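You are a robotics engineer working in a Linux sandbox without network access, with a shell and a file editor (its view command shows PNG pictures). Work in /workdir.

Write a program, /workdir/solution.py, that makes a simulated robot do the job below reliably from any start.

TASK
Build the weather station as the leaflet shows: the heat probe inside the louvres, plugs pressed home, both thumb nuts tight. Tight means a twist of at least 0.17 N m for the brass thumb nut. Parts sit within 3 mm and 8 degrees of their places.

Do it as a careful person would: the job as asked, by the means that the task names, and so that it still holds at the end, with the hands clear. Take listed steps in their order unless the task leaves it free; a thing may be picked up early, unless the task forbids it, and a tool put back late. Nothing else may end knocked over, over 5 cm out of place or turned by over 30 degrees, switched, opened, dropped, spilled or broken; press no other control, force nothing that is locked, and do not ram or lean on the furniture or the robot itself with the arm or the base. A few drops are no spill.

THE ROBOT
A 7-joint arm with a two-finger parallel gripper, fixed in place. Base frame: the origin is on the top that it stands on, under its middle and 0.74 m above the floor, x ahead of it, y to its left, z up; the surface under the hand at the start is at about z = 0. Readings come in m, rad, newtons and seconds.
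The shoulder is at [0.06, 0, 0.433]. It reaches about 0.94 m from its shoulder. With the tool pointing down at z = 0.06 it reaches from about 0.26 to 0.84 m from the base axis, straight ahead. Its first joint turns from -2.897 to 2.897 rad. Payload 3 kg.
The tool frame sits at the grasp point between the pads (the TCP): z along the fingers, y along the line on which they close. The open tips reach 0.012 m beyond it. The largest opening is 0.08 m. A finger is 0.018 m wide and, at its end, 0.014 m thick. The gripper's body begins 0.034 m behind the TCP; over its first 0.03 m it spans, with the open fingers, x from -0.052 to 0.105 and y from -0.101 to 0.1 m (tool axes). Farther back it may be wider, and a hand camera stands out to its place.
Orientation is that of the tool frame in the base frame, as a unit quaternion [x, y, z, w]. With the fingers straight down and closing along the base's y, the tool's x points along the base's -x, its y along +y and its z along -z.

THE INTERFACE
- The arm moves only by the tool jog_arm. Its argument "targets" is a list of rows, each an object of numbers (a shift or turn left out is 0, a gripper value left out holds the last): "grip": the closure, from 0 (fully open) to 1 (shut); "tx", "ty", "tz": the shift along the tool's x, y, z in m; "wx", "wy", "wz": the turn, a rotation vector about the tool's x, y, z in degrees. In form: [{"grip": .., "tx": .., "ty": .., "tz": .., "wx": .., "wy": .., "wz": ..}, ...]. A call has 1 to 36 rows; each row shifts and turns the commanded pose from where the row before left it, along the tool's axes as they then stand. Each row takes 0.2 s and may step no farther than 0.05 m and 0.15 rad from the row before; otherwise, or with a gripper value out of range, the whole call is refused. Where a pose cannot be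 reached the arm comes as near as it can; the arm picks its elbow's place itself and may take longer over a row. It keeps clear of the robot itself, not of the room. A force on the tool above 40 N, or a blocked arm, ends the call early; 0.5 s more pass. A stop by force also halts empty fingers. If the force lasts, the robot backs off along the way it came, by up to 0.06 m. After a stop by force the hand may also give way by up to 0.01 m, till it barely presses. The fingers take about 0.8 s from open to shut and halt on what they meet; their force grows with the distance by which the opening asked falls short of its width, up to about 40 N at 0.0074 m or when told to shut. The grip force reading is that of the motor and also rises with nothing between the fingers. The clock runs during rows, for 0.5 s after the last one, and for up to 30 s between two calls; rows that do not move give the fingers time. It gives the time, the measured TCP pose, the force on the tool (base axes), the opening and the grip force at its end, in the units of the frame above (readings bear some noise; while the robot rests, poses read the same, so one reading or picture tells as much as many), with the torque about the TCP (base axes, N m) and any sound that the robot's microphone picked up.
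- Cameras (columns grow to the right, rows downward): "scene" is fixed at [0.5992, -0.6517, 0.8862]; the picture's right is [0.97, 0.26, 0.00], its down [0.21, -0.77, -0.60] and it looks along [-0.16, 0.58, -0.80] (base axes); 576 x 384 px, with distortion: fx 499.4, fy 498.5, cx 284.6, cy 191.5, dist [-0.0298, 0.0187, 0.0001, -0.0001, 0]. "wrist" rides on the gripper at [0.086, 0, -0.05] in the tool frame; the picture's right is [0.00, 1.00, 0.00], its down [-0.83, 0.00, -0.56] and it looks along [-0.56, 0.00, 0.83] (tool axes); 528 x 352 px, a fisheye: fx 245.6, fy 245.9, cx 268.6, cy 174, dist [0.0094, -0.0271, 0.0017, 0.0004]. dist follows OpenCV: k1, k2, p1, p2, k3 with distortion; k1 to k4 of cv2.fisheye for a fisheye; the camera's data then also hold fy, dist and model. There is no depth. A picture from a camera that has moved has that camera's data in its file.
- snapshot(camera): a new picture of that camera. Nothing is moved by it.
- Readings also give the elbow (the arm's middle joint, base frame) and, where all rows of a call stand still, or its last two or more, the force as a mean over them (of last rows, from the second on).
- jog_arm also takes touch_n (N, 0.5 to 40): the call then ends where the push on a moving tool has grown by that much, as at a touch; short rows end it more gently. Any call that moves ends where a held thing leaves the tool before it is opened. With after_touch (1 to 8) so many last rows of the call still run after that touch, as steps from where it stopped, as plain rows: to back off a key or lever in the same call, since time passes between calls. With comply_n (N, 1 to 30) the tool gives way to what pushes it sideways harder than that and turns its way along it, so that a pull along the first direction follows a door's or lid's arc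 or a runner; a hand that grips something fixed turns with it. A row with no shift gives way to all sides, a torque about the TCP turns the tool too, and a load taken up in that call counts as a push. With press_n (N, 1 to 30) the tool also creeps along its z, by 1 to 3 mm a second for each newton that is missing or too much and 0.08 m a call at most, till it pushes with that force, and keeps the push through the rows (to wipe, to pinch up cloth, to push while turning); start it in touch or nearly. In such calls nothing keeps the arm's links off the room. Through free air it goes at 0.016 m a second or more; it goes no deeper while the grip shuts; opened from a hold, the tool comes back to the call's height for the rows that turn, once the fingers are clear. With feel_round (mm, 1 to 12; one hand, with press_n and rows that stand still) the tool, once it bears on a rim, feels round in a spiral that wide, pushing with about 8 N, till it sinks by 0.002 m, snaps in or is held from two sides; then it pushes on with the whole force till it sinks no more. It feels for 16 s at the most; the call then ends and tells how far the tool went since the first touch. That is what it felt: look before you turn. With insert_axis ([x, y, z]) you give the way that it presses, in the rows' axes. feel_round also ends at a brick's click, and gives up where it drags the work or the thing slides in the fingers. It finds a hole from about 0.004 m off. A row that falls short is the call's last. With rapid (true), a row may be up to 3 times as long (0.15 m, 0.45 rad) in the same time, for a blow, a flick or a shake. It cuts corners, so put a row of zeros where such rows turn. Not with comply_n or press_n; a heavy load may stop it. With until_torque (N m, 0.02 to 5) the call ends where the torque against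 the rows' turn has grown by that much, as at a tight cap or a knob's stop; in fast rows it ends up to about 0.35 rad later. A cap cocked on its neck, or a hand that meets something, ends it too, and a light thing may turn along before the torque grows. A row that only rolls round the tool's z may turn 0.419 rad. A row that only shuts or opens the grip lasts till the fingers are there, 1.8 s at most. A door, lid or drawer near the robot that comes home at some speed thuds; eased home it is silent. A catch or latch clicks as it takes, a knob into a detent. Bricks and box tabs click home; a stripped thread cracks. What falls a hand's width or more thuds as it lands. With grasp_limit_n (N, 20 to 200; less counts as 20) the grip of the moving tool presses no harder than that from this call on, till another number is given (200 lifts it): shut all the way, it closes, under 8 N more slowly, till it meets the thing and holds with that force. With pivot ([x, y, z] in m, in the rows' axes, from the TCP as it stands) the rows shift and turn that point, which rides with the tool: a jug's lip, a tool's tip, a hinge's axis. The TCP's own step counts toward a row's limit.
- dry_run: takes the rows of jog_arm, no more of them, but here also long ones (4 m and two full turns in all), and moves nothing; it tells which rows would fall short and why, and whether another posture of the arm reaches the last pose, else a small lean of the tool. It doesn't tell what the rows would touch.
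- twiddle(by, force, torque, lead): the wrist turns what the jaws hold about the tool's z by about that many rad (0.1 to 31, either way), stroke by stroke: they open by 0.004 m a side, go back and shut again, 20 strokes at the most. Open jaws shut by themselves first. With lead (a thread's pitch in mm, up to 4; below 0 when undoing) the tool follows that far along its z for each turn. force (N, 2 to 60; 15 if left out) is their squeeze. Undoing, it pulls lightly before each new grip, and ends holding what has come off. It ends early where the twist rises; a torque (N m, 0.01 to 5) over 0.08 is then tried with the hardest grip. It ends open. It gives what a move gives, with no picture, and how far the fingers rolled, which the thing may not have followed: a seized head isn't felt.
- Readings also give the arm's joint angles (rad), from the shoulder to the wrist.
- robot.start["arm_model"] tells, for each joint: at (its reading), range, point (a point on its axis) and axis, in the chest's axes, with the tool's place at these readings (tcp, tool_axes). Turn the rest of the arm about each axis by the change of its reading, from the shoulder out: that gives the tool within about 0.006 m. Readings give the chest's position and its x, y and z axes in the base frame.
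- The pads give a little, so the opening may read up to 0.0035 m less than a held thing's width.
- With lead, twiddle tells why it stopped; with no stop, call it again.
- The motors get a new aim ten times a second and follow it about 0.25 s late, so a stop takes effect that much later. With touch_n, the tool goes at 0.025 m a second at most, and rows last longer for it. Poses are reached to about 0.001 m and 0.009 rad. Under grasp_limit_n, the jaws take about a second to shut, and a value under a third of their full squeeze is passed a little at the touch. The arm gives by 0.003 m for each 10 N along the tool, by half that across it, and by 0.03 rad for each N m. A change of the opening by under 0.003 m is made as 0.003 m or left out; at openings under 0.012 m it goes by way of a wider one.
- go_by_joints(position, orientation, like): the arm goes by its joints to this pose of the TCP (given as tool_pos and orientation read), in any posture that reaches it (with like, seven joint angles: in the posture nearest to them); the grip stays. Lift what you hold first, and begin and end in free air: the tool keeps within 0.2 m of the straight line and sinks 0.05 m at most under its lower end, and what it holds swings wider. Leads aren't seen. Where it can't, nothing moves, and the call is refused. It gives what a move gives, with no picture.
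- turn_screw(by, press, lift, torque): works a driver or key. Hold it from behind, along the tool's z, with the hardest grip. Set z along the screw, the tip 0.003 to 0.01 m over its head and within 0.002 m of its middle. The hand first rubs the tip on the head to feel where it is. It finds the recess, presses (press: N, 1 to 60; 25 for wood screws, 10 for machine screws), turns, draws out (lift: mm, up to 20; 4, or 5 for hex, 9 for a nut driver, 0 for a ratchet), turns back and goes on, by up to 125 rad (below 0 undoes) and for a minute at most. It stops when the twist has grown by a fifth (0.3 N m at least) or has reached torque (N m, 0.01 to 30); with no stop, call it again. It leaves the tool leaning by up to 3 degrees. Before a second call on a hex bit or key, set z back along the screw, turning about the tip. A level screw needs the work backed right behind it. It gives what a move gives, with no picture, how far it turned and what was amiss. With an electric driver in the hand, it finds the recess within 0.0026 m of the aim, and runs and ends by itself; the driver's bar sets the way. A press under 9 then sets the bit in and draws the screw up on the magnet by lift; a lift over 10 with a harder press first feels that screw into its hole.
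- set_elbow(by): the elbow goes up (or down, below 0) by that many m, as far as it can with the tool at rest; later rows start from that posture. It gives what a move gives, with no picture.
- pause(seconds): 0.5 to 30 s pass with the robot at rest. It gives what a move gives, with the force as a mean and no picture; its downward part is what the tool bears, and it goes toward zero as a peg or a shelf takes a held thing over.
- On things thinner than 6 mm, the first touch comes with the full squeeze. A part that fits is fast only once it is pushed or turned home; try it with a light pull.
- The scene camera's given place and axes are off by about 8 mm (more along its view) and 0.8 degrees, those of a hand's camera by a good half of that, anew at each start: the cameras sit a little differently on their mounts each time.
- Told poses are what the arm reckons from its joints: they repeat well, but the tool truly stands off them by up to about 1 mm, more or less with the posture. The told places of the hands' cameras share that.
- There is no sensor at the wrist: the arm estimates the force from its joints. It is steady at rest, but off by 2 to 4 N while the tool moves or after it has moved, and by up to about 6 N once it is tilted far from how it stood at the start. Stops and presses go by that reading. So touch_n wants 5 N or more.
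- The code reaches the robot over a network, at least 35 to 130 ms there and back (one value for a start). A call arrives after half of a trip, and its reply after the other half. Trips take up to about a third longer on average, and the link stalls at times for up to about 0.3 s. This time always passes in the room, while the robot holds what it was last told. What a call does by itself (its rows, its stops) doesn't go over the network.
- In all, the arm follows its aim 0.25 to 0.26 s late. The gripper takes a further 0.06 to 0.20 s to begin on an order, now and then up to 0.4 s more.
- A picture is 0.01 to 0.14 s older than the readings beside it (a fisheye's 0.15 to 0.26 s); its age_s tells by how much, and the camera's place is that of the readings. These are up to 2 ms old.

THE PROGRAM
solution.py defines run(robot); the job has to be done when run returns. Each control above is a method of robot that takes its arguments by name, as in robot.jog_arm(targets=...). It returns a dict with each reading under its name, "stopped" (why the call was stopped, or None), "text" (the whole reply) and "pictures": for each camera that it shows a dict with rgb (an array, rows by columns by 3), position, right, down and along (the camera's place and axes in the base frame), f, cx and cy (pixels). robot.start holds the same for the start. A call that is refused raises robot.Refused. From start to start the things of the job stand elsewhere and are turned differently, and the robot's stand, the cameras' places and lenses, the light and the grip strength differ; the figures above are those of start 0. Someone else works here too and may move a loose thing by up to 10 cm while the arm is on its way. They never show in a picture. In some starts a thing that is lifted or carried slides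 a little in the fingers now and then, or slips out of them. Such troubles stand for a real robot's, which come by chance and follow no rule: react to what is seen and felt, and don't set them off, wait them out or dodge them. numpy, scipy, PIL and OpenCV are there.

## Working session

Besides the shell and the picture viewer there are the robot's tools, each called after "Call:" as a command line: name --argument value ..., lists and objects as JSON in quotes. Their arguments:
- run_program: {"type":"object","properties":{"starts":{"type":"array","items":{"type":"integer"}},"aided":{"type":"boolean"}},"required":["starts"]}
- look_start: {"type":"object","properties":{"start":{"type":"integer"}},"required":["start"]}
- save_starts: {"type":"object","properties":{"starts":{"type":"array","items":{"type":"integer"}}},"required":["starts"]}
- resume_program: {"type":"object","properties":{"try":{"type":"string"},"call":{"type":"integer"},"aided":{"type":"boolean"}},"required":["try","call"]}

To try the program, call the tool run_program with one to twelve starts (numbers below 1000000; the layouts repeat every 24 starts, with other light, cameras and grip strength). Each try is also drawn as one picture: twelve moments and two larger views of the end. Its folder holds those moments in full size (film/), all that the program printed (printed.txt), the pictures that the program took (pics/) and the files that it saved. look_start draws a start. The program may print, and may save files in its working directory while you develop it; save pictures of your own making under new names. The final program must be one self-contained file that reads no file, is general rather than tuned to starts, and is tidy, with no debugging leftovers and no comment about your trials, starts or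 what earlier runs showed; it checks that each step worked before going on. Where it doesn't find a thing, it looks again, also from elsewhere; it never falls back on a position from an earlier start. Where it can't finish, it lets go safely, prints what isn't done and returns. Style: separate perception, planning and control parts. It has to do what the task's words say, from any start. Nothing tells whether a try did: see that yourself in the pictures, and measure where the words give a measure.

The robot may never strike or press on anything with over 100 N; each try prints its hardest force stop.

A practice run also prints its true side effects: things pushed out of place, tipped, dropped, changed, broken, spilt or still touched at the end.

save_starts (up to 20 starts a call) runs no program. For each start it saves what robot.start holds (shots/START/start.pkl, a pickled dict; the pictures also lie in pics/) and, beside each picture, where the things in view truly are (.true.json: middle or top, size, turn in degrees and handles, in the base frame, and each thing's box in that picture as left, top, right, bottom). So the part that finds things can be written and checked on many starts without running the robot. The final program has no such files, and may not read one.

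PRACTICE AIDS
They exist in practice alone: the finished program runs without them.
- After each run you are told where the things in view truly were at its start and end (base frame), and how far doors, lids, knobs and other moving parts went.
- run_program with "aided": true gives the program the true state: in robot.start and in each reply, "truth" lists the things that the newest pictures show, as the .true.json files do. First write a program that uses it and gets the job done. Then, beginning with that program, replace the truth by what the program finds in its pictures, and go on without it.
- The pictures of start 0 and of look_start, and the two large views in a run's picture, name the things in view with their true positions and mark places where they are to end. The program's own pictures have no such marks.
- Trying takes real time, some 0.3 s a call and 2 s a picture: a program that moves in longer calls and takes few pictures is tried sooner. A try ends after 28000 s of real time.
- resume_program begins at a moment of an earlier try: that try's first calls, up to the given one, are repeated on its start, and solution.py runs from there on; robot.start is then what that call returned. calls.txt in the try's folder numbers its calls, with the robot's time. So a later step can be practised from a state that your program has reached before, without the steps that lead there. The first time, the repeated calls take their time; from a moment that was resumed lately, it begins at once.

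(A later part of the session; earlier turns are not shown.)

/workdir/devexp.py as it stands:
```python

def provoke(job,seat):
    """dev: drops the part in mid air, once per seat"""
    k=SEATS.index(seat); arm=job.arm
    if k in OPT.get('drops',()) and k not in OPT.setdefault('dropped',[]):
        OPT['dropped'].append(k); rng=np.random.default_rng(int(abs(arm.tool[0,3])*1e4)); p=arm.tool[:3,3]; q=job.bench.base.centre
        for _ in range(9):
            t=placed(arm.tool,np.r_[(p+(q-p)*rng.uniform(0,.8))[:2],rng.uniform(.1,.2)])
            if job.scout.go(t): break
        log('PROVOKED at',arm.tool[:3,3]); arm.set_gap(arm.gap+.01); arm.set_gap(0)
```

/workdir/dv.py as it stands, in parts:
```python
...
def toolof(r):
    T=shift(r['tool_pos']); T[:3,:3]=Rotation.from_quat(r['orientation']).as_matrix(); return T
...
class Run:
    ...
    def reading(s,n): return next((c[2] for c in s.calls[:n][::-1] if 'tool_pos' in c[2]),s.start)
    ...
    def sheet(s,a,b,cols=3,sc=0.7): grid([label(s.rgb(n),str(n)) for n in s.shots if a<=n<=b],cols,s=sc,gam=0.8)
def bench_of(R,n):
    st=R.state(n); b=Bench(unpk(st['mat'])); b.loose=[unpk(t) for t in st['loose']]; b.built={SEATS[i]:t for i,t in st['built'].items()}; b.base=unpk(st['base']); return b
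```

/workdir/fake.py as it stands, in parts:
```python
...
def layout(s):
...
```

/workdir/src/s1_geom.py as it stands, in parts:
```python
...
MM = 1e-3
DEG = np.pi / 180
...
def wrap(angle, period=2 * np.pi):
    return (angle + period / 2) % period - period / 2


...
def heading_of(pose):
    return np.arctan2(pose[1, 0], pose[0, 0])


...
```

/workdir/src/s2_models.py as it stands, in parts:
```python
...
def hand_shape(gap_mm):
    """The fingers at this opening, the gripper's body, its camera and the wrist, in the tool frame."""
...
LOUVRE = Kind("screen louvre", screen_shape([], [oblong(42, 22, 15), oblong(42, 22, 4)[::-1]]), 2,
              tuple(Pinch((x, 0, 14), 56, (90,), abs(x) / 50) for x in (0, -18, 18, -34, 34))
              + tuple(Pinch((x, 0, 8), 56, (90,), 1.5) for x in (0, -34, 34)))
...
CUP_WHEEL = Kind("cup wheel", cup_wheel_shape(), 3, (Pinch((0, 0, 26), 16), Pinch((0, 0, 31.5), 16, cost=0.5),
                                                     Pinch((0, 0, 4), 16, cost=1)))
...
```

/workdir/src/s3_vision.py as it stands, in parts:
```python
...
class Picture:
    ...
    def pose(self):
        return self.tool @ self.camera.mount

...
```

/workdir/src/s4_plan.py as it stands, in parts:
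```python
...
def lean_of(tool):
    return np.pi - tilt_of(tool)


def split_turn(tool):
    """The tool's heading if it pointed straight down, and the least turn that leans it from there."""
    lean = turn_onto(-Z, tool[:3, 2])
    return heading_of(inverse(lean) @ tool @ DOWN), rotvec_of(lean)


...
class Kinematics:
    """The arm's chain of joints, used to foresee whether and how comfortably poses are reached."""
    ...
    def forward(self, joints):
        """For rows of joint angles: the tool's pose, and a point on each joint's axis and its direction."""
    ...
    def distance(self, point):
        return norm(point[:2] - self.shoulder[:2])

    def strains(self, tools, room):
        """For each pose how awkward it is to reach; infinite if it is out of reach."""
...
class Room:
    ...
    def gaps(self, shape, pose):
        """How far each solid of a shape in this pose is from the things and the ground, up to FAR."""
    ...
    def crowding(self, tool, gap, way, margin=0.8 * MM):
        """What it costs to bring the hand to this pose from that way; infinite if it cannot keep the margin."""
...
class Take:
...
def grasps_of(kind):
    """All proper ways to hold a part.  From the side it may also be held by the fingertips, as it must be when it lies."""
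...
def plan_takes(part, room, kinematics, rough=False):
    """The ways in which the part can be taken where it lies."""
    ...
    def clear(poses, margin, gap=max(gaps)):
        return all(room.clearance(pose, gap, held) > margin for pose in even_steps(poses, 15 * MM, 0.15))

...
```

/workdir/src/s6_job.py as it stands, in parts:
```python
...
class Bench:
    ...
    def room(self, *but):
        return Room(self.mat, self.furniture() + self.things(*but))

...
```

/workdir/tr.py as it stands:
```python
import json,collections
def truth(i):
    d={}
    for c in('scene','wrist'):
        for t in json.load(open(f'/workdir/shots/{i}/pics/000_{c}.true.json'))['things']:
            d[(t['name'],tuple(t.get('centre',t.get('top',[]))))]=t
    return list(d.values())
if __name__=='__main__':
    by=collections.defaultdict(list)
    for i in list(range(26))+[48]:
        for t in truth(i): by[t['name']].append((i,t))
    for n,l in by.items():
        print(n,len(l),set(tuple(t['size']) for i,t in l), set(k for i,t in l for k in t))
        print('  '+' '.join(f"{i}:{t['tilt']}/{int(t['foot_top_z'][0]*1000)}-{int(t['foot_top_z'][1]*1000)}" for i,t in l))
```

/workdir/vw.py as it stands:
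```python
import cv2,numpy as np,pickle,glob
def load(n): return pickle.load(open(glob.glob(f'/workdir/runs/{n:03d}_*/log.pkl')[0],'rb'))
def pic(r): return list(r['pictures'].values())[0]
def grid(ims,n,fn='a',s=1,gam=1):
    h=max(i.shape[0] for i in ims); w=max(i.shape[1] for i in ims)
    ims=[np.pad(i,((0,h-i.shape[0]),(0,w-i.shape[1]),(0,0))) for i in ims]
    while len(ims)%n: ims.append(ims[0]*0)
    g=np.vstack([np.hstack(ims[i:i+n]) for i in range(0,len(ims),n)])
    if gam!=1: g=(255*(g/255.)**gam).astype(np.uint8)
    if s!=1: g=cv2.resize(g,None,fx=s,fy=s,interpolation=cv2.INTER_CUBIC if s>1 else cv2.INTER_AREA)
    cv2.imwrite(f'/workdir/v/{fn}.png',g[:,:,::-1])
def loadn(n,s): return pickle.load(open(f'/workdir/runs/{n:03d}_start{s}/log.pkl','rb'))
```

```bash
cd /workdir; cat dv.py | cut -c1-220; cat devtail.py | cut -c1-200
```

```text
import os; os.environ['OPENBLAS_NUM_THREADS']='1'
import glob,time,pickle,sys
for f in sorted(glob.glob('/workdir/src/s[0-9]*.py')): exec(compile(open(f).read(),f,'exec'))
from vw import load,loadn,pic,grid
import tr
np.set_printoptions(suppress=True,linewidth=170,precision=3)
NAMES={'purple cell pack':CELL,'screen louvre':LOUVRE,'screen roof':ROOF,'cup wheel':CUP_WHEEL,'wind vane':VANE,'heat probe':PROBE,'smoke sniffer':SNIFFER,'logger board':LOGGER,'radio module':RADIO,'brass thumb nut':NUT,
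def toolof(r):
    T=shift(r['tool_pos']); T[:3,:3]=Rotation.from_quat(r['orientation']).as_matrix(); return T
def tframe(T):
    hp=[t for t in T if t['name']=='heat probe'][0]
    return shift(hp['centre'][0],hp['centre'][1],0)@turn(Z*hp['yaw']*DEG)
def alltruth(L):
    d={}
    for r in L:
        for t in r.get('truth',[]): d[(t['name'],tuple(t.get('centre',[])))]=t
    return list(d.values())
def tthing(t):
    k=NAMES[t['name']]; P=turn(Z*t['yaw']*DEG); return Thing(k,placed(P,t['centre']-apply(P,k.shape.centre)))
def overlay(p,things,others=(),size=360,pad=12,whole=False,gam=0.7):
    if whole: s=size; M=np.array([[s,0,(s-1)/2],[0,s,(s-1)/2]],float); sz=tuple(np.int32(p.camera.size*s))
    else:
        al=np.clip(np.vstack([p.pixels(apply(t.pose,t.shape.corners)) for t in things[:1]]),0,p.camera.size)
        c=(al.min(0)+al.max(0))/2; s=-size/((al.max(0)-al.min(0)).max()+2*pad); M=np.array([[s,0,size/2-s*c[0]],[0,s,size/2-s*c[1]]]); sz=(size,size)
    im=cv2.warpAffine(p.rgb,M,sz,flags=cv2.INTER_CUBIC); im=(255*(im/255.)**gam).astype(np.uint8)
    for i,t in enumerate(things):
        uv=p.pixels(apply(t.pose,Sight(t,p,[o for o in list(things)+list(others) if o is not t]).marks[0]))
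        for q in uv*s+M[:,2]: cv2.circle(im,(int(q[0]*8),int(q[1]*8)),5,(0,255,255) if i==0 or whole else (255,0,255),-1,cv2.LINE_AA,3)
    return im
def label(im,t,y=12): cv2.putText(im,t,(2,y),0,0.42,(255,0,0),1,cv2.LINE_AA); return im
def survey10(s):
    L=loadn(10,s); cam=Camera(pic(L[0]),toolof(L[0]['last'])); c=pickle.load(open('/workdir/cal10.pkl','rb'))[s]
    cam.mount,cam.gains=c[:2]; P=[Picture(cam,pic(r),0.08) for r in L]; T=alltruth(L); F=tframe(T)
    mat=Thing(MAT,F@shift(-0.15,0.115,0))
    for p in P: p.mat=mat
    return P,mat,Thing(BASE,c[3][0][1]),T
def ortho(P,T,ra,rb,z,s=2,st=20,a=X,b=Y,n=Z,power=6):
    u,v=np.meshgrid(np.arange(*ra,1/s),np.arange(*rb,1/s)); W=apply(T,(u[...,None]*a+v[...,None]*b+z*n)*MM); acc=0; ws=1e-9
    for p in P:
        q=p.pixels(W); w=(sample(p.usable,q)*(0.25/norm(W-p.pose[:3,3]))**power)[...,None]; acc=acc+w*sample(p.rgb,q,cv2.INTER_CUBIC); ws=ws+w
    im=(255*(acc/ws/255.)**0.7).astype(np.uint8); g=im.copy()
    for x in range(ra[0],ra[1],st): cv2.line(g,(int((x-ra[0])*s),0),(int((x-ra[0])*s),3000),(255,0,0))
    for x in range(rb[0],rb[1],st): cv2.line(g,(0,int((x-rb[0])*s)),(3000,int((x-rb[0])*s)),(255,0,0))
    im=cv2.addWeighted(im,.8,g,.2,0)
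    for x in range(ra[0],ra[1],st): cv2.putText(im,str(x),(int((x-ra[0])*s),12),0,0.36,(255,255,0))
    for x in range(rb[0],rb[1],st): cv2.putText(im,str(x),(0,int((x-rb[0])*s)),0,0.36,(255,255,0))
    return im

def against(t,T):
    c=[u for u in T if NAMES.get(u['name']) is t.kind]
    if not c: return 'no truth'
    u=min(c,key=lambda u:norm(t.centre-u['centre'])); z=apply(t.pose,t.shape.corners)[:,2]
    return f"d={((t.centre-u['centre'])*1000).round(1)} yaw {wrap(heading_of(t.pose)/DEG-u['yaw'],360/t.kind.symmetry):.1f} tilt {tilt_of(t.pose)/DEG:.1f}/{u['tilt']} foot {(z.min()-u['foot_top_z'][0])*1000:.1f}"
ORDER=[ROOF]+[LOUVRE]*5+[CELL,LOGGER,SOLAR,PROBE,VANE,NUT,NUT,CROSS_ARM,CUP_WHEEL,AERIAL,SNIFFER,RADIO]

OPT={}
exec(compile(open('/workdir/devtail.py').read(),'devtail.py','exec'))
class Run:
    def __init__(s,n,st):
        s.dir=glob.glob(f'/workdir/runs/{n:03d}_*start{st}')[0]; R=pickle.load(open(s.dir+'/rec.pkl','rb')); s.start,s.calls,s.marks=R['start'],R['calls'],R['marks']
        s.cam=Camera(s.start['pictures']['wrist'],toolof(s.start)); s.states=[m for m in s.marks if m[0]=='state']; s.shows=[m for m in s.marks if m[0]=='show']; s.mat=None
        s.shots=[i+1 for i,c in enumerate(s.calls) if c[0]=='snapshot']
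        if s.states: S=s.states[0][2]; s.cam.mount,s.cam.gains,s.cam.told_mount,s.mat=S['mount'],S['gains'],S['told'],unpk(S['mat'])
    def rgb(s,n): return cv2.imread(sorted([f for f in glob.glob(s.dir+'/pics/*.png') if '/000_' not in f],key=lambda f:int(f.split('/')[-1].split('_')[0]))[-len(s.shots):][s.shots.index(n)])[:,:,::-1].copy()
    def reading(s,n): return next((c[2] for c in s.calls[:n][::-1] if 'tool_pos' in c[2]),s.start)
    def pic(s,n): return Picture(s.cam,dict(s.calls[n-1][2]['pictures']['wrist'],rgb=s.rgb(n),n=n),s.reading(n)['finger_gap'],s.mat)
    def truth(s,n): return s.calls[n-1][2].get('truth',[])
    def state(s,n): return [m for m in s.states if m[1]<=n][-1][2]
    def shown(s,m):
        P=[]
        for n,tool,gap,load in m[4]:
            p=s.pic(n)
            if np.allclose(tool,np.eye(4)): p=p.in_hand()
            p.load=[unpk(l) for l in load]; P.append(p)
        return unpk(m[3]),P,[unpk(o) for o in m[5]],unpk(m[6])
    def sheet(s,a,b,cols=3,sc=0.7): grid([label(s.rgb(n),str(n)) for n in s.shots if a<=n<=b],cols,s=sc,gam=0.8)
def bench_of(R,n):
    st=R.state(n); b=Bench(unpk(st['mat'])); b.loose=[unpk(t) for t in st['loose']]; b.built={SEATS[i]:t for i,t in st['built'].items()}; b.base=unpk(st['base']); return b


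# ---- development tail ----
import pickle, time, traceback, base64, os, re
np.set_printoptions(suppress=True, linewidth=200, precision=2)
NAMES={'purple cell pack':CELL,'screen louvre':LOUVRE,'screen roof':ROOF,'cup wheel':CUP_WHEEL,'wind vane':VANE,'heat probe':PROBE,'smoke sniffer':SNIFFER,'logger board':LOGGER,'radio module':RADIO,'b
KINDS={k.name:k for k in list(NAMES.values())+[BASE,HOLDERS,MAT]}
class Rec:
    def __init__(s,robot): s.r=robot; s.start=robot.start; s.Refused=robot.Refused; s.calls=[]; s.truth=robot.start.get('truth',[]); s.t=robot.start['time_s']; s.marks=[]; s.t0=time.time()
    def __getattr__(s,name):
        def call(**kw):
            try: r=getattr(s.r,name)(**kw)
            except s.Refused as e: s.calls.append((name,kw,{'refused':str(e)})); raise
            k=dict(r); k['pictures']={c:{a:b for a,b in p.items() if a!='rgb'} for c,p in r.get('pictures',{}).items()}
            s.calls.append((name,kw,k)); s.t=r.get('time_s',s.t)
            for p in r.get('pictures',{}).values(): p['n']=len(s.calls)
            if r.get('pictures') and 'truth' in r: s.truth=r['truth']
            snd=[l for l in r.get('text','').split('\n') if re.search('sound|heard|microph',l,re.I)]
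            if snd: log('   ~',snd)
            return r
        return call
REC=None
def log(*a):
    a=[f'{x:.2f}' if isinstance(x,(float,np.floating)) else str(x) for x in a]
    line=(f'{len(REC.calls)} {REC.t:.0f}s ' if REC else '')+re.sub(r' +',' ',' '.join(a)).replace('[ ','[').replace(' ]',']')
    if REC and getattr(REC.r,'offline',0) is not True: open('log.txt','a').write(line+'\n')
    else: print(line)
def mmdeg(a,b,axes=None):
    c=a.shape.centre if isinstance(a,Thing) else 0*X
    pa=getattr(a,'pose',a); pb=b.twin_near(pa) if isinstance(b,Thing) else b
    st=step_between(pa,pb,c)
    if axes is not None: st=np.kron(np.eye(2),axes[:3,:3].T@pa[:3,:3])@st
    return (st/doubt(1,1).diagonal()).round(1)
def vs_truth(t):
    c=[u for u in (REC.truth if REC else []) if NAMES.get(u['name']) is t.kind]
    if not c: return ''
    u=min(c,key=lambda u:norm(t.centre-u['centre'])); z=apply(t.pose,t.shape.corners)[:,2]
    return f"T d={((t.centre-u['centre'])*1000).round(1)} yaw {wrap(heading_of(t.pose)/DEG-u['yaw'],360/max(t.kind.symmetry,2*(t.kind is VANE))):.1f} tilt {tilt_of(t.pose)/DEG:.0f}/{u['tilt']}"
def describe(b):
    g=b.tool
    return f'cost {b.cost:.2f} w {b.grasp.width*1000:.0f} open {b.opening*1000:.0f} lean {np.arcsin(g[2,0])/DEG:.0f} pitch {np.arctan2(b.grasp.tool[2,0],-b.grasp.tool[2,2])/DEG:.0f} at {(apply(b.grasp
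def extra(r):
    return [l.split('; the commanded')[0][:160] for l in r['text'].split('\n') if l.strip() and not re.match(r'(stops so far|time_s|tool_pos|orientation|ft_force|moment|finger_gap|gripper_force|joint 
def pk(t): return t and (t.kind.name,t.pose.copy())
def unpk(t): return t and Thing(KINDS[t[0]],t[1].copy())
def show(tag,thing,pictures,others,also=None):
    if REC: REC.marks.append(('show',len(REC.calls),tag,pk(thing),[(p.data.get('n',0),p.tool,p.gap,[pk(l) for l in p.load]) for p in pictures],[pk(o) for o in others],pk(also)))
def state_of(job):
    b,c=job.bench,job.arm.camera
    return dict(mat=pk(b.mat),base=pk(b.base),loose=[pk(t) for t in b.loose],built={SEATS.index(s):t.copy() for s,t in b.built.items()},mount=c.mount,gains=c.gains,told=c.told_mount)
def checkpoint(job,seat):
    log('=====',SEATS.index(seat),seat.kind.name,f'real {time.time()-REC.t0:.0f} cpu {time.process_time():.0f}'); REC.marks.append(('state',len(REC.calls),state_of(job)))
    if SEATS.index(seat)>=OPT.get('stop',99): raise KeyboardInterrupt
def restore(job,st=None):
    st=st or (OPT.get('state') and pickle.loads(base64.b64decode(OPT['state'])))
    if not st: return False
    job.scout.bench=b=Bench(unpk(st['mat'])); b.loose=[unpk(t) for t in st['loose']]; b.built={SEATS[i]:t for i,t in st['built'].items()}; b.base=unpk(st['base'])
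    c=job.arm.camera; job.done=list(b.built); c.mount,c.gains,c.told_mount=st['mount'],st['gains'],st['told']; return True
plain_run=run
def run(robot):
    global REC
    REC=Rec(robot)
    if 'wrist' not in robot.start.get('pictures',{}) or 'tool_pos' not in robot.start:
        REC.start={**robot.start,**REC.jog_arm(targets=[{}]),**REC.snapshot(camera='wrist'),'arm_model':robot.start.get('arm_model',OPT.get('arm_model'))}
    try: plain_run(REC)
    except KeyboardInterrupt: pass
    except Exception: log(traceback.format_exc()); print(traceback.format_exc()[-400:])
    finally:
        log('END',f'real {time.time()-REC.t0:.0f} cpu {time.process_time():.0f}')
        if getattr(robot,'offline',0) is not True: pickle.dump(dict(start=REC.start,calls=REC.calls,marks=REC.marks),open('rec.pkl','wb'))
```

```bash
cd /workdir && cat > t40.py <<'EOF'
from dv import *
R=Run(18,1); 
for n in range(694,735):
    c=R.calls[n-1]; r=c[2]
    if c[0]!='jog_arm': print(n,c[0]); continue
    T=toolof(r); o={k:v for k,v in c[1].items() if k!='targets'}
    print(n,len(c[1]['targets']),'G'*any('grip' in t for t in c[1]['targets']),'S'*bool(o),f"{r['time_s']:.1f}",(T[:3,3]*1000).round(1),f"h{split_turn(T)[0]/DEG:.1f}",np.round(r['ft_force'],0),np.round(r['moment'],2),f"{r['finger_gap']*1000:.1f}",(r['stopped'] or '')[:150])
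R.sheet(600,745,3,0.8)
print(R.start['arm_model']['range'])
R=Run(18,4); print(R.reading(349)['joint angles'],R.reading(349)['tool_pos'],R.reading(346)['joint angles'])
EOF
python t40.py
```

```text
694 8  S 1319.5 [396.8 282.9 134.1] h-41.5 [-5. -3.  8.] [ 0.17  0.   -0.04] 23.6 
695 1 G  1320.9 [396.7 282.9 134. ] h-41.5 [ 2. -0. -1.] [ 0.03  0.07 -0.01] 33.6 
696 14   1324.2 [399.1 282.9 132.4] h42.5 [ 1. -1.  0.] [-0.05  0.06 -0.01] 33.6 
697 4   1325.5 [397.1 282.6 134.8] h42.5 [ 2. -1.  0.] [ 0.08  0.18 -0.03] 33.6 
698 2   1326.5 [397.7 283.2 134.6] h42.5 [ 1. -2.  0.] [0.17 0.12 0.01] 33.6 
699 2   1327.4 [397.6 283.1 134.7] h42.6 [ 2. -1.  1.] [0.22 0.14 0.04] 33.6 
700 2   1328.4 [397.2 282.7 135.1] h42.5 [ 1. -2.  0.] [0.18 0.2  0.08] 33.6 
701 1 G  1329.3 [395.8 284.1 135.3] h42.6 [-2.  2.  0.] [0.21 0.3  0.02] 23.8 
702 8  S 1331.5 [396.  283.3 134.9] h-41.4 [-5.  1.  8.] [0.11 0.04 0.11] 23.8 
703 1 G  1333.3 [395.9 283.3 134.9] h-41.4 [ 1. -1.  0.] [ 0.04 -0.03  0.14] 32.8 
704 14   1336.7 [398.9 281.4 132.3] h41.9 [ 0. -1. -0.] [0.09 0.03 0.01] 32.8 
705 4   1338.0 [397.9 283.2 134.6] h42.9 [ 1. -2. -1.] [0.19 0.07 0.09] 32.8 
706 2   1338.9 [397.3 282.9 135.6] h42.3 [ 1. -2. -1.] [ 0.09  0.25 -0.07] 32.8 
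707 2   1339.9 [397.1 283.  134.4] h42.3 [ 1. -2. -1.] [ 0.13  0.14 -0.02] 32.8 
708 2   1340.9 [397.6 282.4 135.5] h42.9 [ 1. -2. -2.] [ 0.09  0.08 -0.02] 32.8 
709 1 G  1342.1 [396.2 284.  135.4] h43.0 [-2.  2. -1.] [0.05 0.11 0.06] 23.8 
710 8  S 1344.2 [396.2 282.7 135.1] h-41.0 [-5. -3.  9.] [0.03 0.18 0.04] 23.8 
711 1 G  1346.0 [396.1 282.7 135.1] h-41.0 [ 1. -1. -0.] [0.02 0.16 0.04] 32.8 
712 14   1349.3 [398.8 283.2 132.1] h42.2 [ 0. -2.  0.] [ 0.27 -0.01  0.02] 32.8 
713 4   1350.7 [398.3 282.4 134.9] h42.7 [ 1. -1. -1.] [0.21 0.1  0.07] 32.8 
714 2   1351.6 [397.4 283.2 134.9] h42.2 [ 1. -1. -1.] [ 0.2   0.1  -0.09] 32.8 
715 2   1352.6 [396.8 282.2 135.1] h42.7 [ 1. -1. -1.] [0.14 0.08 0.04] 32.8 
716 2   1353.5 [397.6 283.2 135.1] h42.7 [ 1. -1. -1.] [ 0.17 -0.01  0.  ] 32.8 
717 1 G  1354.7 [396.  284.2 134.9] h42.9 [-1.  1. -1.] [ 0.29  0.05 -0.02] 24.0 
718 8  S 1358.0 [396.9 282.3 134.1] h-29.7 [ 1. -2.  1.] [ 0.26 -0.01  0.01] 24.0 stopped in row 8: the torque grew by the amount asked; the commanded pose is now the measured one
719 1 G  1359.4 [396.9 282.3 134.1] h-29.7 [ 1. -0.  0.] [ 0.13 -0.01  0.08] 33.2 
720 12   1362.4 [397.2 283.  134.7] h42.7 [ 2. -1. -0.] [0.22 0.2  0.12] 33.2 
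721 2   1363.3 [397.3 283.  134.7] h42.7 [ 1. -1.  0.] [0.21 0.19 0.12] 33.2 
722 2   1364.3 [397.8 282.5 135.1] h42.2 [ 1. -1. -0.] [ 0.15  0.12 -0.01] 33.2 
723 2   1365.2 [397.7 282.8 135.1] h42.7 [ 1. -1. -0.] [0.11 0.06 0.  ] 33.2 
724 1 G  1366.5 [395.9 284.7 135.1] h43.1 [-3.  4.  1.] [0.11 0.08 0.17] 23.6 
725 20  S 1372.6 [397.1 281.4 131.9] h-38.5 [ 0. -2.  3.] [ 0.06  0.14 -0.03] 24.0 stopped in row 20: the torque grew by the amount asked; the commanded pose is now the measured one
726 1 G  1374.0 [397.1 281.4 131.8] h-38.4 [ 1. -2.  1.] [0.14 0.02 0.02] 33.0 
727 14   1377.4 [397.6 282.4 134.5] h42.6 [ 2. -1. -0.] [0.16 0.22 0.11] 33.0 
728 2   1378.3 [397.6 282.4 134.5] h42.6 [ 2. -1. -0.] [0.15 0.22 0.12] 33.0 
729 2   1379.3 [396.7 283.4 135.9] h42.5 [ 2. -2. -1.] [0.3  0.19 0.03] 33.0 
730 2   1380.2 [398.3 283.6 134.8] h42.6 [ 2. -2. -0.] [0.32 0.19 0.07] 33.0 
731 1 G  1381.2 [395.8 285.7 134.7] h42.9 [-5.  4.  0.] [0.41 0.23 0.07] 24.0 
732 20  S 1383.1 [396.6 285.6 133.4] h26.9 [ 0. -0. -1.] [ 0.16 -0.19 -0.08] 23.6 stopped in row 6: the torque grew by the amount asked; the commanded pose is now the measured one
733 1 G  1384.0 [396.  284.7 133.4] h27.4 [ 1. -1. -2.] [0.14 0.01 0.05] 33.6 
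734 snapshot
[[-2.86234, 2.86234], [-1.72788, 1.72788], [-2.86234, 2.86234], [0.10472, 3.03687], [-2.86234, 2.86234], [-0.57596, 3.12414], [-3.64774, 2.07694]]
[0.461, 0.606, -0.433, 2.978, -0.407, -0.295, -0.415] [0.2839, -0.0119, 0.0575] [0.435, 0.775, -0.377, 2.896, -0.387, -0.386, -0.386]
```

View /workdir/v/a.png

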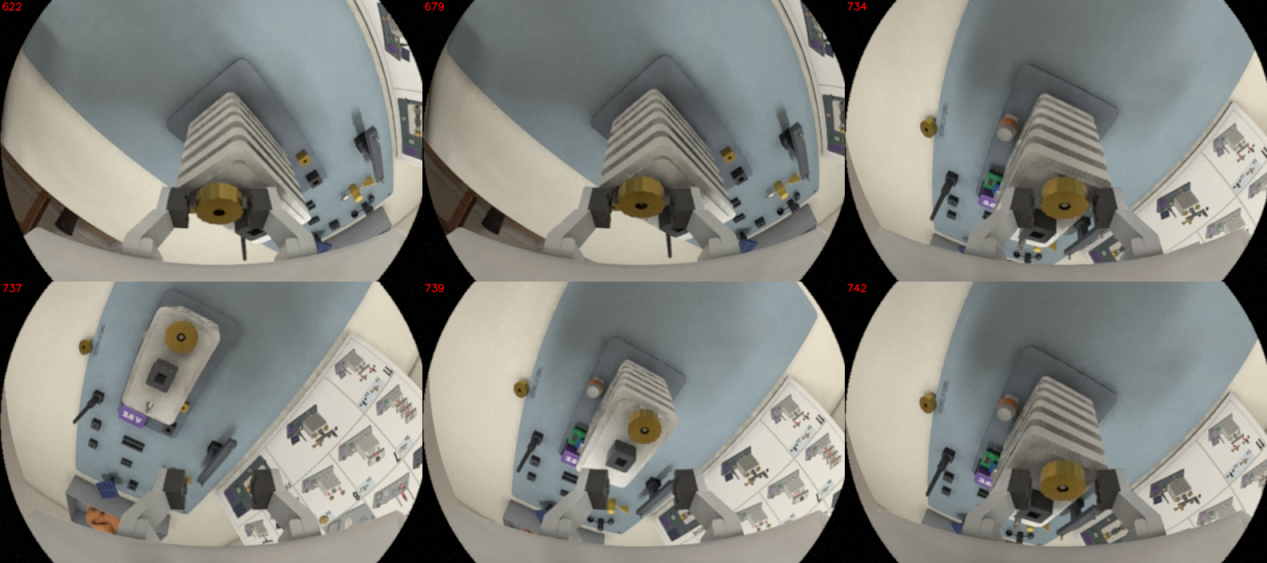

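```bash
cd /workdir && cat > t41.py <<'EOF'
from dv import *
import json
ims=[]
for s in (17,19):
    im=cv2.imread(f'shots/{s}/pics/000_scene.png')[:,:,::-1]; ims.append(cv2.resize(im,None,fx=1.25,fy=1.25,interpolation=cv2.INTER_CUBIC))
cv2.imwrite('v/a.png',np.hstack(ims)[:,:,::-1])
from fake import layout
for l in range(24):
    st=pickle.load(open(f'shots/{l}/start.pkl','rb')); kin=Kinematics(st); mat,L=layout(l)
    d=sorted((round(kin.distance(t.centre),3),t.kind.name[-6:]) for t in L)
    print(l,kin.shoulder.round(3),f'{heading_of(mat.pose)/DEG:.0f}',*[f'{a}{b}' for a,b in d[:3]],'...',*[f'{a}{b}' for a,b in d[-3:]])
print([ (s,Kinematics(pickle.load(open(f'shots/{s}/start.pkl','rb'))).shoulder.round(3)) for s in (25,26,27,48,50)])
EOF
python t41.py
```

```text
0 [0.06 0.   0.43] -45 0.143louvre 0.251louvre 0.262mb nut ... 0.613d vane 0.642 panel 0.718 wheel
1 [0.06 0.   0.43] 0 0.246louvre 0.285louvre 0.33louvre ... 0.704d vane 0.75 panel 0.788 wheel
2 [ 0.06 -0.    0.43] 0 0.247louvre 0.33louvre 0.339louvre ... 0.665module 0.733 panel 0.775 wheel
3 [0.06 0.   0.43] 0 0.308louvre 0.312louvre 0.323louvre ... 0.714mb nut 0.755 panel 0.819 wheel
4 [0.06 0.   0.43] -45 0.172louvre 0.236louvre 0.264mb nut ... 0.603d vane 0.666 panel 0.7 wheel
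5 [ 0.06 -0.    0.43] 0 0.247louvre 0.308mb nut 0.33louvre ... 0.737module 0.773niffer 0.85 wheel
6 [0.06 0.   0.43] 0 0.277louvre 0.341louvre 0.353louvre ... 0.757l pack 0.804 panel 0.836 wheel
7 [ 0.06 -0.    0.43] -45 0.168louvre 0.251louvre 0.264louvre ... 0.648d vane 0.672niffer 0.731 wheel
8 [ 0.06 -0.    0.43] -90 0.174louvre 0.255louvre 0.259louvre ... 0.665module 0.699 panel 0.735 wheel
9 [0.06 0.   0.43] 0 0.247louvre 0.311louvre 0.33louvre ... 0.717d vane 0.758 panel 0.834 wheel
10 [ 0.06 -0.    0.43] 0 0.302louvre 0.304louvre 0.312louvre ... 0.67 panel 0.679d vane 0.775 wheel
11 [0.06 0.   0.43] 0 0.246louvre 0.327louvre 0.33louvre ... 0.758 panel 0.77l pack 0.825 wheel
12 [0.06 0.   0.43] 0 0.246louvre 0.306louvre 0.33louvre ... 0.744niffer 0.758 panel 0.797 wheel
13 [0.06 0.   0.43] 0 0.277louvre 0.314louvre 0.353louvre ... 0.717module 0.797 wheel 0.804 panel
14 [0.06 0.   0.43] -45 0.193louvre 0.209louvre 0.278louvre ... 0.712 panel 0.715l pack 0.771 wheel
15 [ 0.06 -0.    0.43] -90 0.233louvre 0.244louvre 0.256mb nut ... 0.614d vane 0.652 panel 0.693 wheel
16 [0.06 0.   0.43] 0 0.235louvre 0.312louvre 0.369louvre ... 0.709l pack 0.713 panel 0.77 wheel
17 [0.06 0.   0.43] -45 0.139mb nut 0.163louvre 0.221louvre ... 0.534 board 0.594 panel 0.721 wheel
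18 [0.06 0.   0.43] -45 0.172louvre 0.227louvre 0.264louvre ... 0.613d vane 0.666 panel 0.75 wheel
19 [ 0.06 -0.    0.43] 0 0.247louvre 0.33louvre 0.339louvre ... 0.678module 0.758 panel 0.855 wheel
20 [0.06 0.   0.43] 0 0.25louvre 0.278louvre 0.354louvre ... 0.763d vane 0.804 panel 0.81 wheel
21 [0.06 0.   0.43] 0 0.242louvre 0.304louvre 0.312louvre ... 0.705 panel 0.714l pack 0.806 wheel
22 [0.06 0.   0.43] 0 0.24louvre 0.274louvre 0.288mb nut ... 0.635mb nut 0.644 panel 0.731 wheel
23 [0.06 0.   0.43] 0 0.277louvre 0.344louvre 0.353louvre ... 0.768 panel 0.801niffer 0.836 wheel
[(25, array([0.06, 0.  , 0.43])), (26, array([0.06, 0.  , 0.43])), (27, array([0.06, 0.  , 0.43])), (48, array([0.06, 0.  , 0.43])), (50, array([0.06, 0.  , 0.43]))]
```

View /workdir/v/a.png

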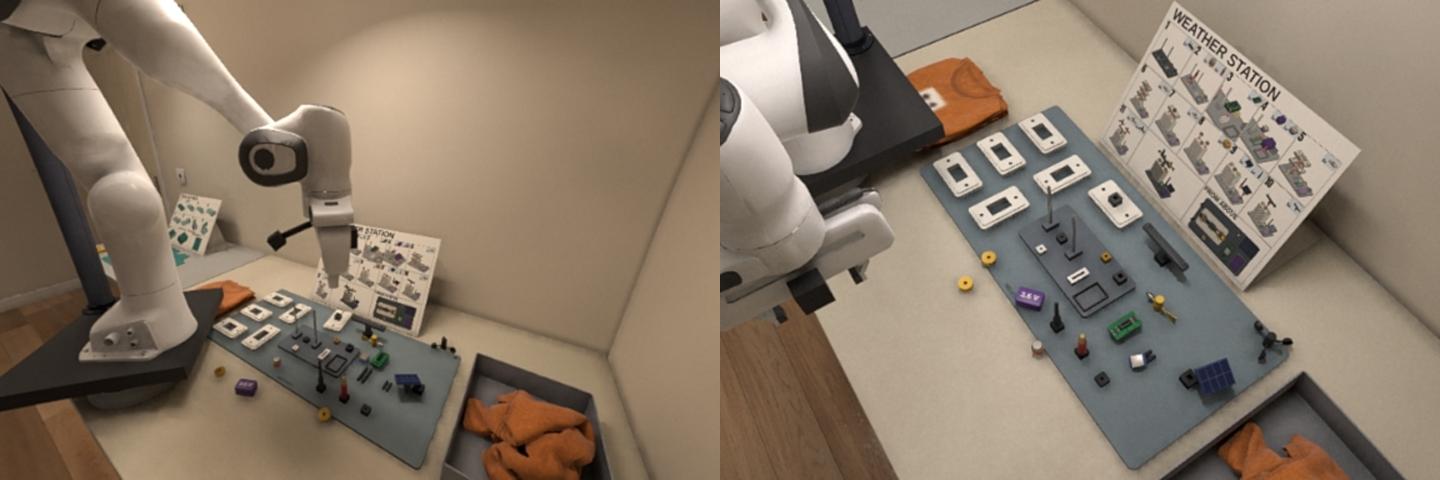

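```bash
cd /workdir; cat > t42.py <<'EOF'
from dv import *
for s,kind in ((17,LOUVRE),(19,CUP_WHEEL),(23,CUP_WHEEL)):
    R=Run(18,s); b=bench_of(R,9999); kin=Kinematics(R.start); part=[p for p in b.loose if p.kind is kind][0]; room=b.room(part)
    G=[g for g in grasps_of(kind) if lean_of(part.pose@g.tool)<92*DEG]; T=[part.pose@g.tool for g in G]
    cr=np.array([room.crowding(t,g.width+.006,-t[:3,2]) for t,g in zip(T,G)])<99
    st=kin.strains(T,room)<99; fc=kin.forearm_clear; kin.forearm_clear=lambda j,r:True; s2=kin.strains(T,room); st2=s2<99; kin.forearm_clear=fc
    print(s,part.centre,len(G),'free',cr.sum(),'reach',st.sum(),'reach w/o forearm',st2.sum(),'both',(cr&st).sum(),(cr&st2).sum())
    for k in np.flatnonzero(cr&st2)[::6][:8]: print('  A lean',round(lean_of(T[k])/DEG),'camup',T[k][2,0].round(2),'strain',s2[k].round(1))
    for k in np.flatnonzero(st2&~cr)[::max(1,(st2&~cr).sum()//8)]: print('  B lean',round(lean_of(T[k])/DEG),'camup',T[k][2,0].round(2),st[k],'strain',s2[k].round(1),(room.gaps(hand_shape(round(G[k].width/MM+6)),T[k])/MM).round().astype(int))
EOF
python t42.py; sed -n '/^def hand_shape/,/^def fingers_at/p' src/s2_models.py; sed -n '/^def screen_shape/,/^def hand_shape/p' src/s2_models.py
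```

```text
17 [0.18 0.11 0.02] 354 free 0 reach 138 reach w/o forearm 234 both 0 0
  B lean 52 camup -0.79 False strain 2.2 [  7   5   9  14   6  20 -27  -4 -26  -5 -39 -22]
  B lean 42 camup -0.67 False strain 2.0 [  6   4   7  16   5  20 -28  -7 -10  -2 -26 -19]
  B lean 48 camup 0.74 True strain 0.4 [ 7  5 13 16 15 20 -9  6 20 20 20 18]
  B lean 48 camup -0.74 True strain 0.8 [ 10  12  20  15  20  16  -6  20 -19   2  20  20]
  B lean 52 camup -0.79 False strain 2.0 [  8   6   7  16   7  20 -29   9 -31  -4 -38 -22]
  B lean 68 camup -0.93 True strain 0.4 [  9  11  15  17  20  20  14  20 -58 -34   1  -4]
  B lean 32 camup -0.53 False strain 2.3 [ -1  -3  11  12   9  19 -24 -10  -7  -4 -19 -13]
  B lean 48 camup 0.74 True strain 0.3 [ 7  5 18 15 20 20  3  6 20 20 20 18]
  B lean 28 camup -0.47 True strain 1.3 [ 0  2 15 12 20 15 -9 17  7 20 20 17]
19 [0.78 0.46 0.02] 1062 free 121 reach 0 reach w/o forearm 24 both 0 7
  A lean 40 camup -0.65 strain 1.1
  A lean 50 camup 0.77 strain 1.8
  B lean 40 camup -0.65 False strain 1.8 [14 14 20 20 20 20 -4 20 -4 18 20 20]
  B lean 50 camup 0.77 False strain 1.9 [ 20  20  20  20  20  20  -3  17  20  20  18 -20]
  B lean 40 camup -0.65 False strain 1.5 [19 19 20 20 20 20 -6 20  2 20 20  2]
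  B lean 50 camup 0.77 False strain 1.6 [ 20  20  20  20  20  20 -14  20  20  20  20  -1]
  B lean 50 camup -0.77 False strain 1.2 [ 20  20  20  20  20  20  -5  20 -11  10  20  19]
  B lean 50 camup 0.77 False strain 1.4 [20 20 20 20 20 20 -5 20 20 20 20 19]
  B lean 50 camup -0.77 False strain 1.5 [ 20  20  20  20  20  20   7  20 -13   8  20  20]
  B lean 50 camup -0.77 False strain 1.5 [ 20  20  20  20  20  20   3  20 -11  10  20  20]
  B lean 50 camup -0.77 False strain 1.7 [ 20  20  20  20  20  20 -14  20 -11  10  20  20]
23 [0.78 0.42 0.02] 1062 free 238 reach 0 reach w/o forearm 96 both 0 46
  A lean 50 camup 0.77 strain 2.6
  A lean 40 camup 0.64 strain 0.7
  A lean 40 camup -0.64 strain 0.4
  A lean 50 camup 0.77 strain 2.6
  A lean 40 camup -0.64 strain 1.0
  A lean 20 camup 0.34 strain 3.5
  A lean 20 camup -0.34 strain 3.2
  A lean 50 camup 0.77 strain 0.9
  B lean 50 camup -0.77 False strain 0.7 [ 18  18  20  20  20  20  20  20 -16   5 -11  20]
  B lean 50 camup -0.77 False strain 1.0 [ 18  18  20  20  20  20  20  20 -16   5  20  20]
  B lean 50 camup 0.77 False strain 1.1 [18 18 20 20 20 20 -1 16 20 20 20 14]
  B lean 60 camup -0.87 False strain 1.8 [ 20  20  20  20  20  20  20  20 -29  -8 -23  20]
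  B lean 60 camup 0.87 False strain 2.1 [ 20  20  20  20  20  20  20   9  20  20 -23  20]
  B lean 50 camup -0.77 False strain 0.9 [ 20  20  20  20  20  20  20  20 -10  11  20  20]
  B lean 50 camup 0.77 False strain 1.0 [20 20 20 20 20 20 -8 19 20 20 20  0]
  B lean 50 camup 0.77 False strain 1.1 [19 19 20 20 20 20 -1 17 20 20 20 15]
  B lean 50 camup -0.77 False strain 0.8 [ 20  20  20  20  20  20  13  20 -13   8  20  20]
def hand_shape(gap_mm):
    """The fingers at this opening, the gripper's body, its camera and the wrist, in the tool frame."""
    def section(side, z, width, inner, outer):
        return oblong(width, outer - inner, z, (0, side * (gap_mm + inner + outer) / 2))

    pieces = ([(-7, 18, 0, 15.3), (9, 17.6, 0, 14.3), (12, 11.5, 0, 14)],
              [(-31, 23, 14, 26.5), (-7, 18, 7.5, 15.3)],
              [(-36, 23, 7, 26.5), (-24, 21, 7, 22)])
    fingers = [Solid("hand", [section(side, *level) for level in piece]) for piece in pieces for side in (-1, 1)]
    return Shape(fingers + [
        tapered("hand", (-105, 62, 202), (-75, 59, 204), (-42, 45, 202), (-34.5, 38, 192), radius=12),
        box("hand", 26, 36, -76, -39, (-39, 0)),
        box("hand", 26, 26, -28, 0, pose=shift(86, 0, -50) @ turn(-Y * 34 * DEG)),
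        box("hand", 64, 10, -5, 5, pose=shift(58, 0, -79) @ turn(-Y * 22 * DEG)),
        turned("hand", (-290, 100), (-100, 100), corners=12),
        box("hand", 70, 196, -148, -104, radius=25)], spacing=3 * MM)


@lru_cache(maxsize=None)
def fingers_at(gap_mm):
def screen_shape(solids, rims):
    """A louvre plate with its feet and rod holes, and with these further solids and rims."""
    plate = [box("white", 100, 56, 4, 12, radius=6), box("white", 90, 46, 12, 15, radius=5)]
    feet = [box("white", 14, 28, 0, 4, (x, 0)) for x in (-ROD_X, ROD_X)]
    holes = [circle(6.2, z, (x, 0), 12)[::way] for x in (-ROD_X, ROD_X) for z, way in ((15, 1), (0, -1))]
    return Shape(plate + feet + solids, holes + rims, 2 * MM)


def cell_shape():
    levels = [(2.8 * (1 - np.cos(angle)), 2.8 * (1 - np.sin(angle))) for angle in np.linspace(0.15, np.pi / 2, 4)]
    levels += [(22 - z, inset) for z, inset in levels[::-1]]
    return Shape([Solid("purple", [oblong(28 - 2 * inset, 44 - 2 * inset, z, radius=2.8 - inset)
                                   for z, inset in levels])])


def logger_shape():
    chips = [box("black", 11.8, 9.4, 16.6, 18, (0, y)) for y in (-17.4, 17.4)]
    return Shape([tapered("brass", (0, 1.7, 21.7), (1.8, 4, 24), (8, 4, 24)), box("black", 26, 50, 8, 15),
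                  box("green", 28, 52, 15, 16.6, radius=2), box("black", 8.8, 21.7, 16.6, 23.3)] + chips,
                 [oblong(2.9, 16, 23.3)])


def vane_shape():
    shaft = shift(0, 0, 12.5) @ ALONG_X
    return Shape([turned("yellow", (0, 16), (29.4, 16), (32, 12)),
                  turned("yellow", (-18, 3.1), (16, 3.1), corners=8, pose=shaft),
                  turned("steel", (16, 9.2), (23, 9.2), (31.6, 0.5), corners=12, pose=shaft),
                  Solid("yellow", [oblong(23, 1.5, -40), oblong(5, 1.5, -18)], shaft)],
                 [circle(4.6, 0, corners=12)[::-1]])


def cup_wheel_shape():
    solids = [turned("black", (0, 16), (29.4, 16), (32, 12))]
    dome = [(9 * np.sin(angle), 18 * np.cos(angle)) for angle in np.arange(0, 90, 20) * DEG]
    for heading in (0, 120, 240):
        arm = turn(Z * heading * DEG) @ shift(0, 0, 12)
        solids += [turned("black", (7, 3.1), (21, 3.1), corners=8, pose=arm @ ALONG_X),
                   turned("black", *dome, corners=16, pose=arm @ shift(29, -2.9, 0) @ turn(-X * np.pi / 2))]
    return Shape(solids, [circle(4.6, 0, corners=12)[::-1]])


@lru_cache(maxsize=None)
def hand_shape(gap_mm):
```

```bash
cd /workdir && sed -n '/^def refine/,$p' src/s3_vision.py; grep -n "^SURE\|^def \|^class " src/s3_vision.py | tr '\n' ' '
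```

```text
def refine(thing, pictures, others):
    """The merit and the exact pose of a loose part that is roughly known; standing in a holder or lying flat is likeliest."""
    for holder in HOLDERS_FOR.get(thing.kind, ()):
        if thing.off(pictures[0].mat.pose @ holder) < 5 * MM:
            finds = [(0, fit(thing, pictures, doubt((1.5, 1.5, 0.4), (0.3, 0.3, 1)), others))]
            break
    else:
        finds = [(0, sharpen(thing.at_rest(), pictures, others, settled=True))]
    finds.append((0.07, sharpen(thing, pictures, others)))
    return max(((merit(seen, pictures, others) - oddness, seen) for oddness, seen in finds), key=lambda entry: entry[0])


def read_print(cell, pictures):
    """The cell pack turned so that its print lies where the pictures show it; its box looks the same four ways round."""
    strokes = np.vstack([np.linspace(a, b, 4) for stroke in CELL_PRINT for a, b in zip(stroke, stroke[1:])])
    ink, blank = np.c_[strokes, np.full(len(strokes), 22)] * MM, oblong(17, 36, 22, radius=2) * MM

    def contrast(pose):
        facing = [picture for picture in pictures if unit(picture.pose[:3, 3] - cell.centre) @ pose[:3, 2] > 0.35]
        return np.mean([sample(picture.tones, picture.pixels(apply(pose, ink)))[:, 0].mean()
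                        - np.median(sample(picture.tones, picture.pixels(apply(pose, blank)))[:, 0])
                        for picture in facing] or [0.15])

    poses = [nudged(cell.pose, np.r_[0 * X, np.pi * axis], cell.shape.centre) for axis in (0 * X, X, Y, Z)]
    log("print", np.array([contrast(pose) for pose in poses]))  #DEV
    return cell.at(max(poses, key=contrast))


def measure_held(held, pictures, gap):
    """How well the held part shows and where it is in the tool's frame, even if it has slid between the pads."""
    pictures, fingers = [picture.in_hand() for picture in pictures], [Thing(fingers_at(round(gap / MM + 1)), np.eye(4))]
    to_part = np.kron(np.eye(2), held.pose[:3, :3].T)
    firm = fit(held, pictures, to_part @ doubt((0.3, 0.7, 0.15), (0.5, 0.5, 1.2)), fingers, (6, 4, 3, 2, 2))
    finds = [(likeness(firm, pictures[-1:], fingers)[0], firm)]
    for scale in (0.4, 1):
        slid = climb(held, pictures[-1:], scale * to_part @ doubt((6, 0.7, 7), (1.5, 16, 1.5)), fingers, rounds=6, tries=600)
        slid = fit(slid, pictures[-1:], to_part @ doubt((2, 1, 2), (1, 4, 1.5)), fingers, (3, 2, 2))
        finds.append((likeness(slid, pictures[-1:], fingers)[0] - 0.06 - 0.2 * angle_between(slid.pose, held.pose), slid))
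    score, seen = max(finds, key=lambda entry: entry[0])
    log("held", np.array([find[0] for find in finds]), mmdeg(held, seen, np.eye(4))); show("held", seen, pictures[-1:], fingers[:0])  #DEV
    return score, held.at(seen.twin_near(held.pose))


def measure_nut(seated, pictures, others):
    """How far up its rod a nut stands that belongs in this pose, or None if it does not show on the rod."""
    nuts = [fit(seated.at(shift(Z * height * MM) @ seated.pose), pictures, doubt((0.6, 0.6, 2), 0.5), others, (5, 3, 2))
            for height in (0, 3, 6, 9)]
    score, nut = max(((likeness(nut, pictures, others)[0], nut) for nut in nuts), key=lambda entry: entry[0])
    log("nut", score, mmdeg(seated, nut)[:3], vs_truth(nut)); show("nut", nut, pictures, others)  #DEV
    return nut.pose[2, 3] - seated.pose[2, 3] if score > 0.3 else None


def follow_station(station, pictures, others, roam):
    """The station where the pictures show it, or None.  It stands level, and may have slid by about so many mm."""
    level = shift(*station.pose[:2, 3], (pictures[0].mat.pose @ BASE_ON_MAT)[2, 3]) @ turn(Z * heading_of(station.pose))
    guesses = [station.at(level)]
    if roam:
        spread = doubt((roam, roam, 0.3), (0.01, 0.01, min(roam, 12)))
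        guesses.append(climb(guesses[0], pictures, spread, others, rounds=8, tries=150 * roam))
    finds = [fit(guess, pictures, doubt((3, 3, 0.8), (0.12, 0.12, 1.5)), others, (7, 5, 4, 3, 2, 2)) for guess in guesses]
    score, seen = max(((likeness(seen, pictures, others)[0], seen) for seen in finds), key=lambda entry: entry[0])
    log("base", *[roam] * (roam > 0), score, mmdeg(station, seen))  #DEV
    return seen if score > 0.33 else None


def find(kind, ballot, others, groups=("upright", "stable", "leaning")):
    """The best match in the ballot for a part of this kind, and its merit; plainer ways to lie are preferred."""
    rough, finds, mat = [], [(0, None)], ballot.pictures[0].mat
    for holder in HOLDERS_FOR.get(kind, ()):
        guess = Thing(kind, mat.pose @ holder)
        pictures = nearest_pictures(guess, ballot.pictures)
        if pictures:
            thing = fit(guess, pictures, doubt((1, 1, 0.3), (0.1, 0.1, 1)), others, (3, 2, 2))
            if merit(thing, pictures, others) > SURE:
                return merit(thing, pictures, others), thing
    for group in groups:
        settled = group in ("upright", "stable")
        for guess in ballot.guesses(kind, group, 6):
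            height = height_over_ground(guess, mat)
            guess.pose[2, 3] -= height * (height < 6 * MM)
            pictures = nearest_pictures(guess, ballot.pictures)
            if pictures and overlap(guess, others) < 0.4:
                guess = climb(guess, pictures, slack(guess, settled), others, rounds=2, tries=100)
                rough.append((merit(guess, pictures, others) + 0.1 * (not settled), guess, pictures, settled))
    for _, thing, pictures, settled in sorted(rough, key=lambda entry: -entry[0])[:4]:
        for level in (True, False)[not settled:]:
            thing = sharpen(thing, pictures, others, level)
            oddness = 0.07 * (not level) + 0.03 * (tilt_of(thing.pose) > 45 * DEG)
            finds.append((merit(thing, pictures, others) - oddness, thing))
    score, thing = max(finds, key=lambda entry: entry[0])
    if thing and kind is CELL:
        thing = read_print(thing, nearest_pictures(thing, ballot.pictures))
    return score, thing
17:SURE, BELIEVABLE = 0.66, 0.5 20:def tones_of(rgb): 26:def paint_match(tones, paint): 37:def blurred(image, sigma): 41:def sample(image, pixels, method=cv2.INTER_LINEAR): 50:def doubled(directions): 56:class Camera: 96:class Picture: 195:def balance_colours(picture): 208:def find_mat(pictures): 230:class Sight: 319:def sights_of(thing, pictures, others=()): 324:def likeness(thing, pictures, others=()): 332:def doubt(shifts, turns): 337:def climb(thing, pictures, spread, others=(), rounds=4, tries=200): 354:def fit(thing, pictures, spread, others=(), reaches=(5, 4, 3, 2, 2), expected=None): 367:def find_base(mat, pictures): 376:def calibrate(camera, base, pictures): 410:def in_view(thing, picture): 415:class Ballot: 527:def heights_over_ground(points, overhang): 533:def height_over_ground(thing, mat):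 537:def overlap(thing, others): 544:def nearest_pictures(thing, pictures, count=4): 549:def merit(thing, pictures, others): 557:def slack(thing, settled=False): 564:def sharpen(thing, pictures, others, settled=False): 570:def refine(thing, pictures, others): 582:def read_print(cell, pictures): 598:def measure_held(held, pictures, gap): 613:def measure_nut(seated, pictures, others): 622:def follow_station(station, pictures, others, roam): 635:def find(kind, ballot, others, groups=("upright", "stable", "leaning")): 
```

```bash
cd /workdir && cat > t43.py <<'EOF'
from dv import *
# stroke stats
for s in (2,19,23):
    R=Run(18,s); out=[]
    for n,c in enumerate(R.calls):
        if 'until_torque' in c[1]:
            a,b,d=R.calls[n-1][2],c[2],R.calls[n+1][2]
            out.append((b['moment'][2]-a['moment'][2],b['moment'][2]-d['moment'][2],bool(b['stopped']),wrap(split_turn(toolof(a))[0]-split_turn(toolof(b))[0])/DEG,a['gripper_force']))
    out=np.array(out); f=out[out[:,2]==0]; print(s,'free grow',f[:,0].mean().round(3),f[:,0].std().round(3),'rel',f[:,1].std().round(3),'grip',f[:,4].mean().round(),'stopped turn',out[out[:,2]==1,3].round())
for d in sorted(glob.glob('runs/016*')):
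    R=Run(16,int(d.split('start')[-1])); print(d)
    for n,c in list(enumerate(R.calls))[-400:]:
        if 'press_n' in c[1] and 'feel_round' not in c[1] and n+1<len(R.calls) and 'moment' in R.calls[n+1][2] and 'moment' in R.calls[n-1][2]:
            a,b,e=R.calls[n-1][2],c[2],R.calls[n+1][2]
            if b['moment'][2]-e['moment'][2]>.09 or b['stopped']: print('  ',n,c[1].get('until_torque'),len(c[1]['targets']),a['moment'][2],b['moment'][2],e['moment'][2],bool(b['stopped']),a['gripper_force'])
for s in (19,23):
    R=Run(18,s); kin=Kinematics(R.start)
    for n in (30,500,9999):
        b=bench_of(R,n);  part=[p for p in b.loose if p.kind is CUP_WHEEL][0]; room=b.room(part); got=[]
        def fc(j,room):
            p=kin.forward(j)[1]; beads=p[:,5,None]+np.linspace(0,1,7)[:,None]*(p[:,3]-p[:,5])[:,None]; got.append((beads,room.tree.query(beads)[0])); return np.ones(len(j),bool)
        kin.forearm_clear=fc; tk=sorted(plan_takes(part,room,kin),key=lambda t:t.cost); got.clear(); kin.strains([t.tool for t in tk],room)
        k=got[0][1].min(1).argmax(); print(s,n,len(tk),round(tk[0].cost,1),got[0][1][0].round(3),got[0][0][0,:,2],'best',round(tk[k].cost,1),round(lean_of(tk[k].tool)/DEG),round(got[0][1][k].min(),3))
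EOF
python t43.py
```

```text
2 free grow 0.017 0.082 rel 0.051 grip 32.0 stopped turn [ 9.  7. 23. 19.  4.]
19 free grow -0.002 0.101 rel 0.037 grip 30.0 stopped turn [ 2. 12. 16. 13.]
23 free grow 0.028 0.086 rel 0.032 grip 36.0 stopped turn [20. 20. 29. 35.]Traceback (most recent call last):
  File "/workdir/t43.py", line 11, in <module>
    R=Run(16,int(d.split('start')[-1])); print(d)
  File "/workdir/dv.py", line 60, in __init__
    s.dir=glob.glob(f'/workdir/runs/{n:03d}_*start{st}')[0]; R=pickle.load(open(s.dir+'/rec.pkl','rb')); s.start,s.calls,s.marks=R['start'],R['calls'],R['marks']
                                                                           ~~~~^^^^^^^^^^^^^^^^^^^^^^^
FileNotFoundError: [Errno 2] No such file or directory: '/workdir/runs/016_start2/rec.pkl'
```

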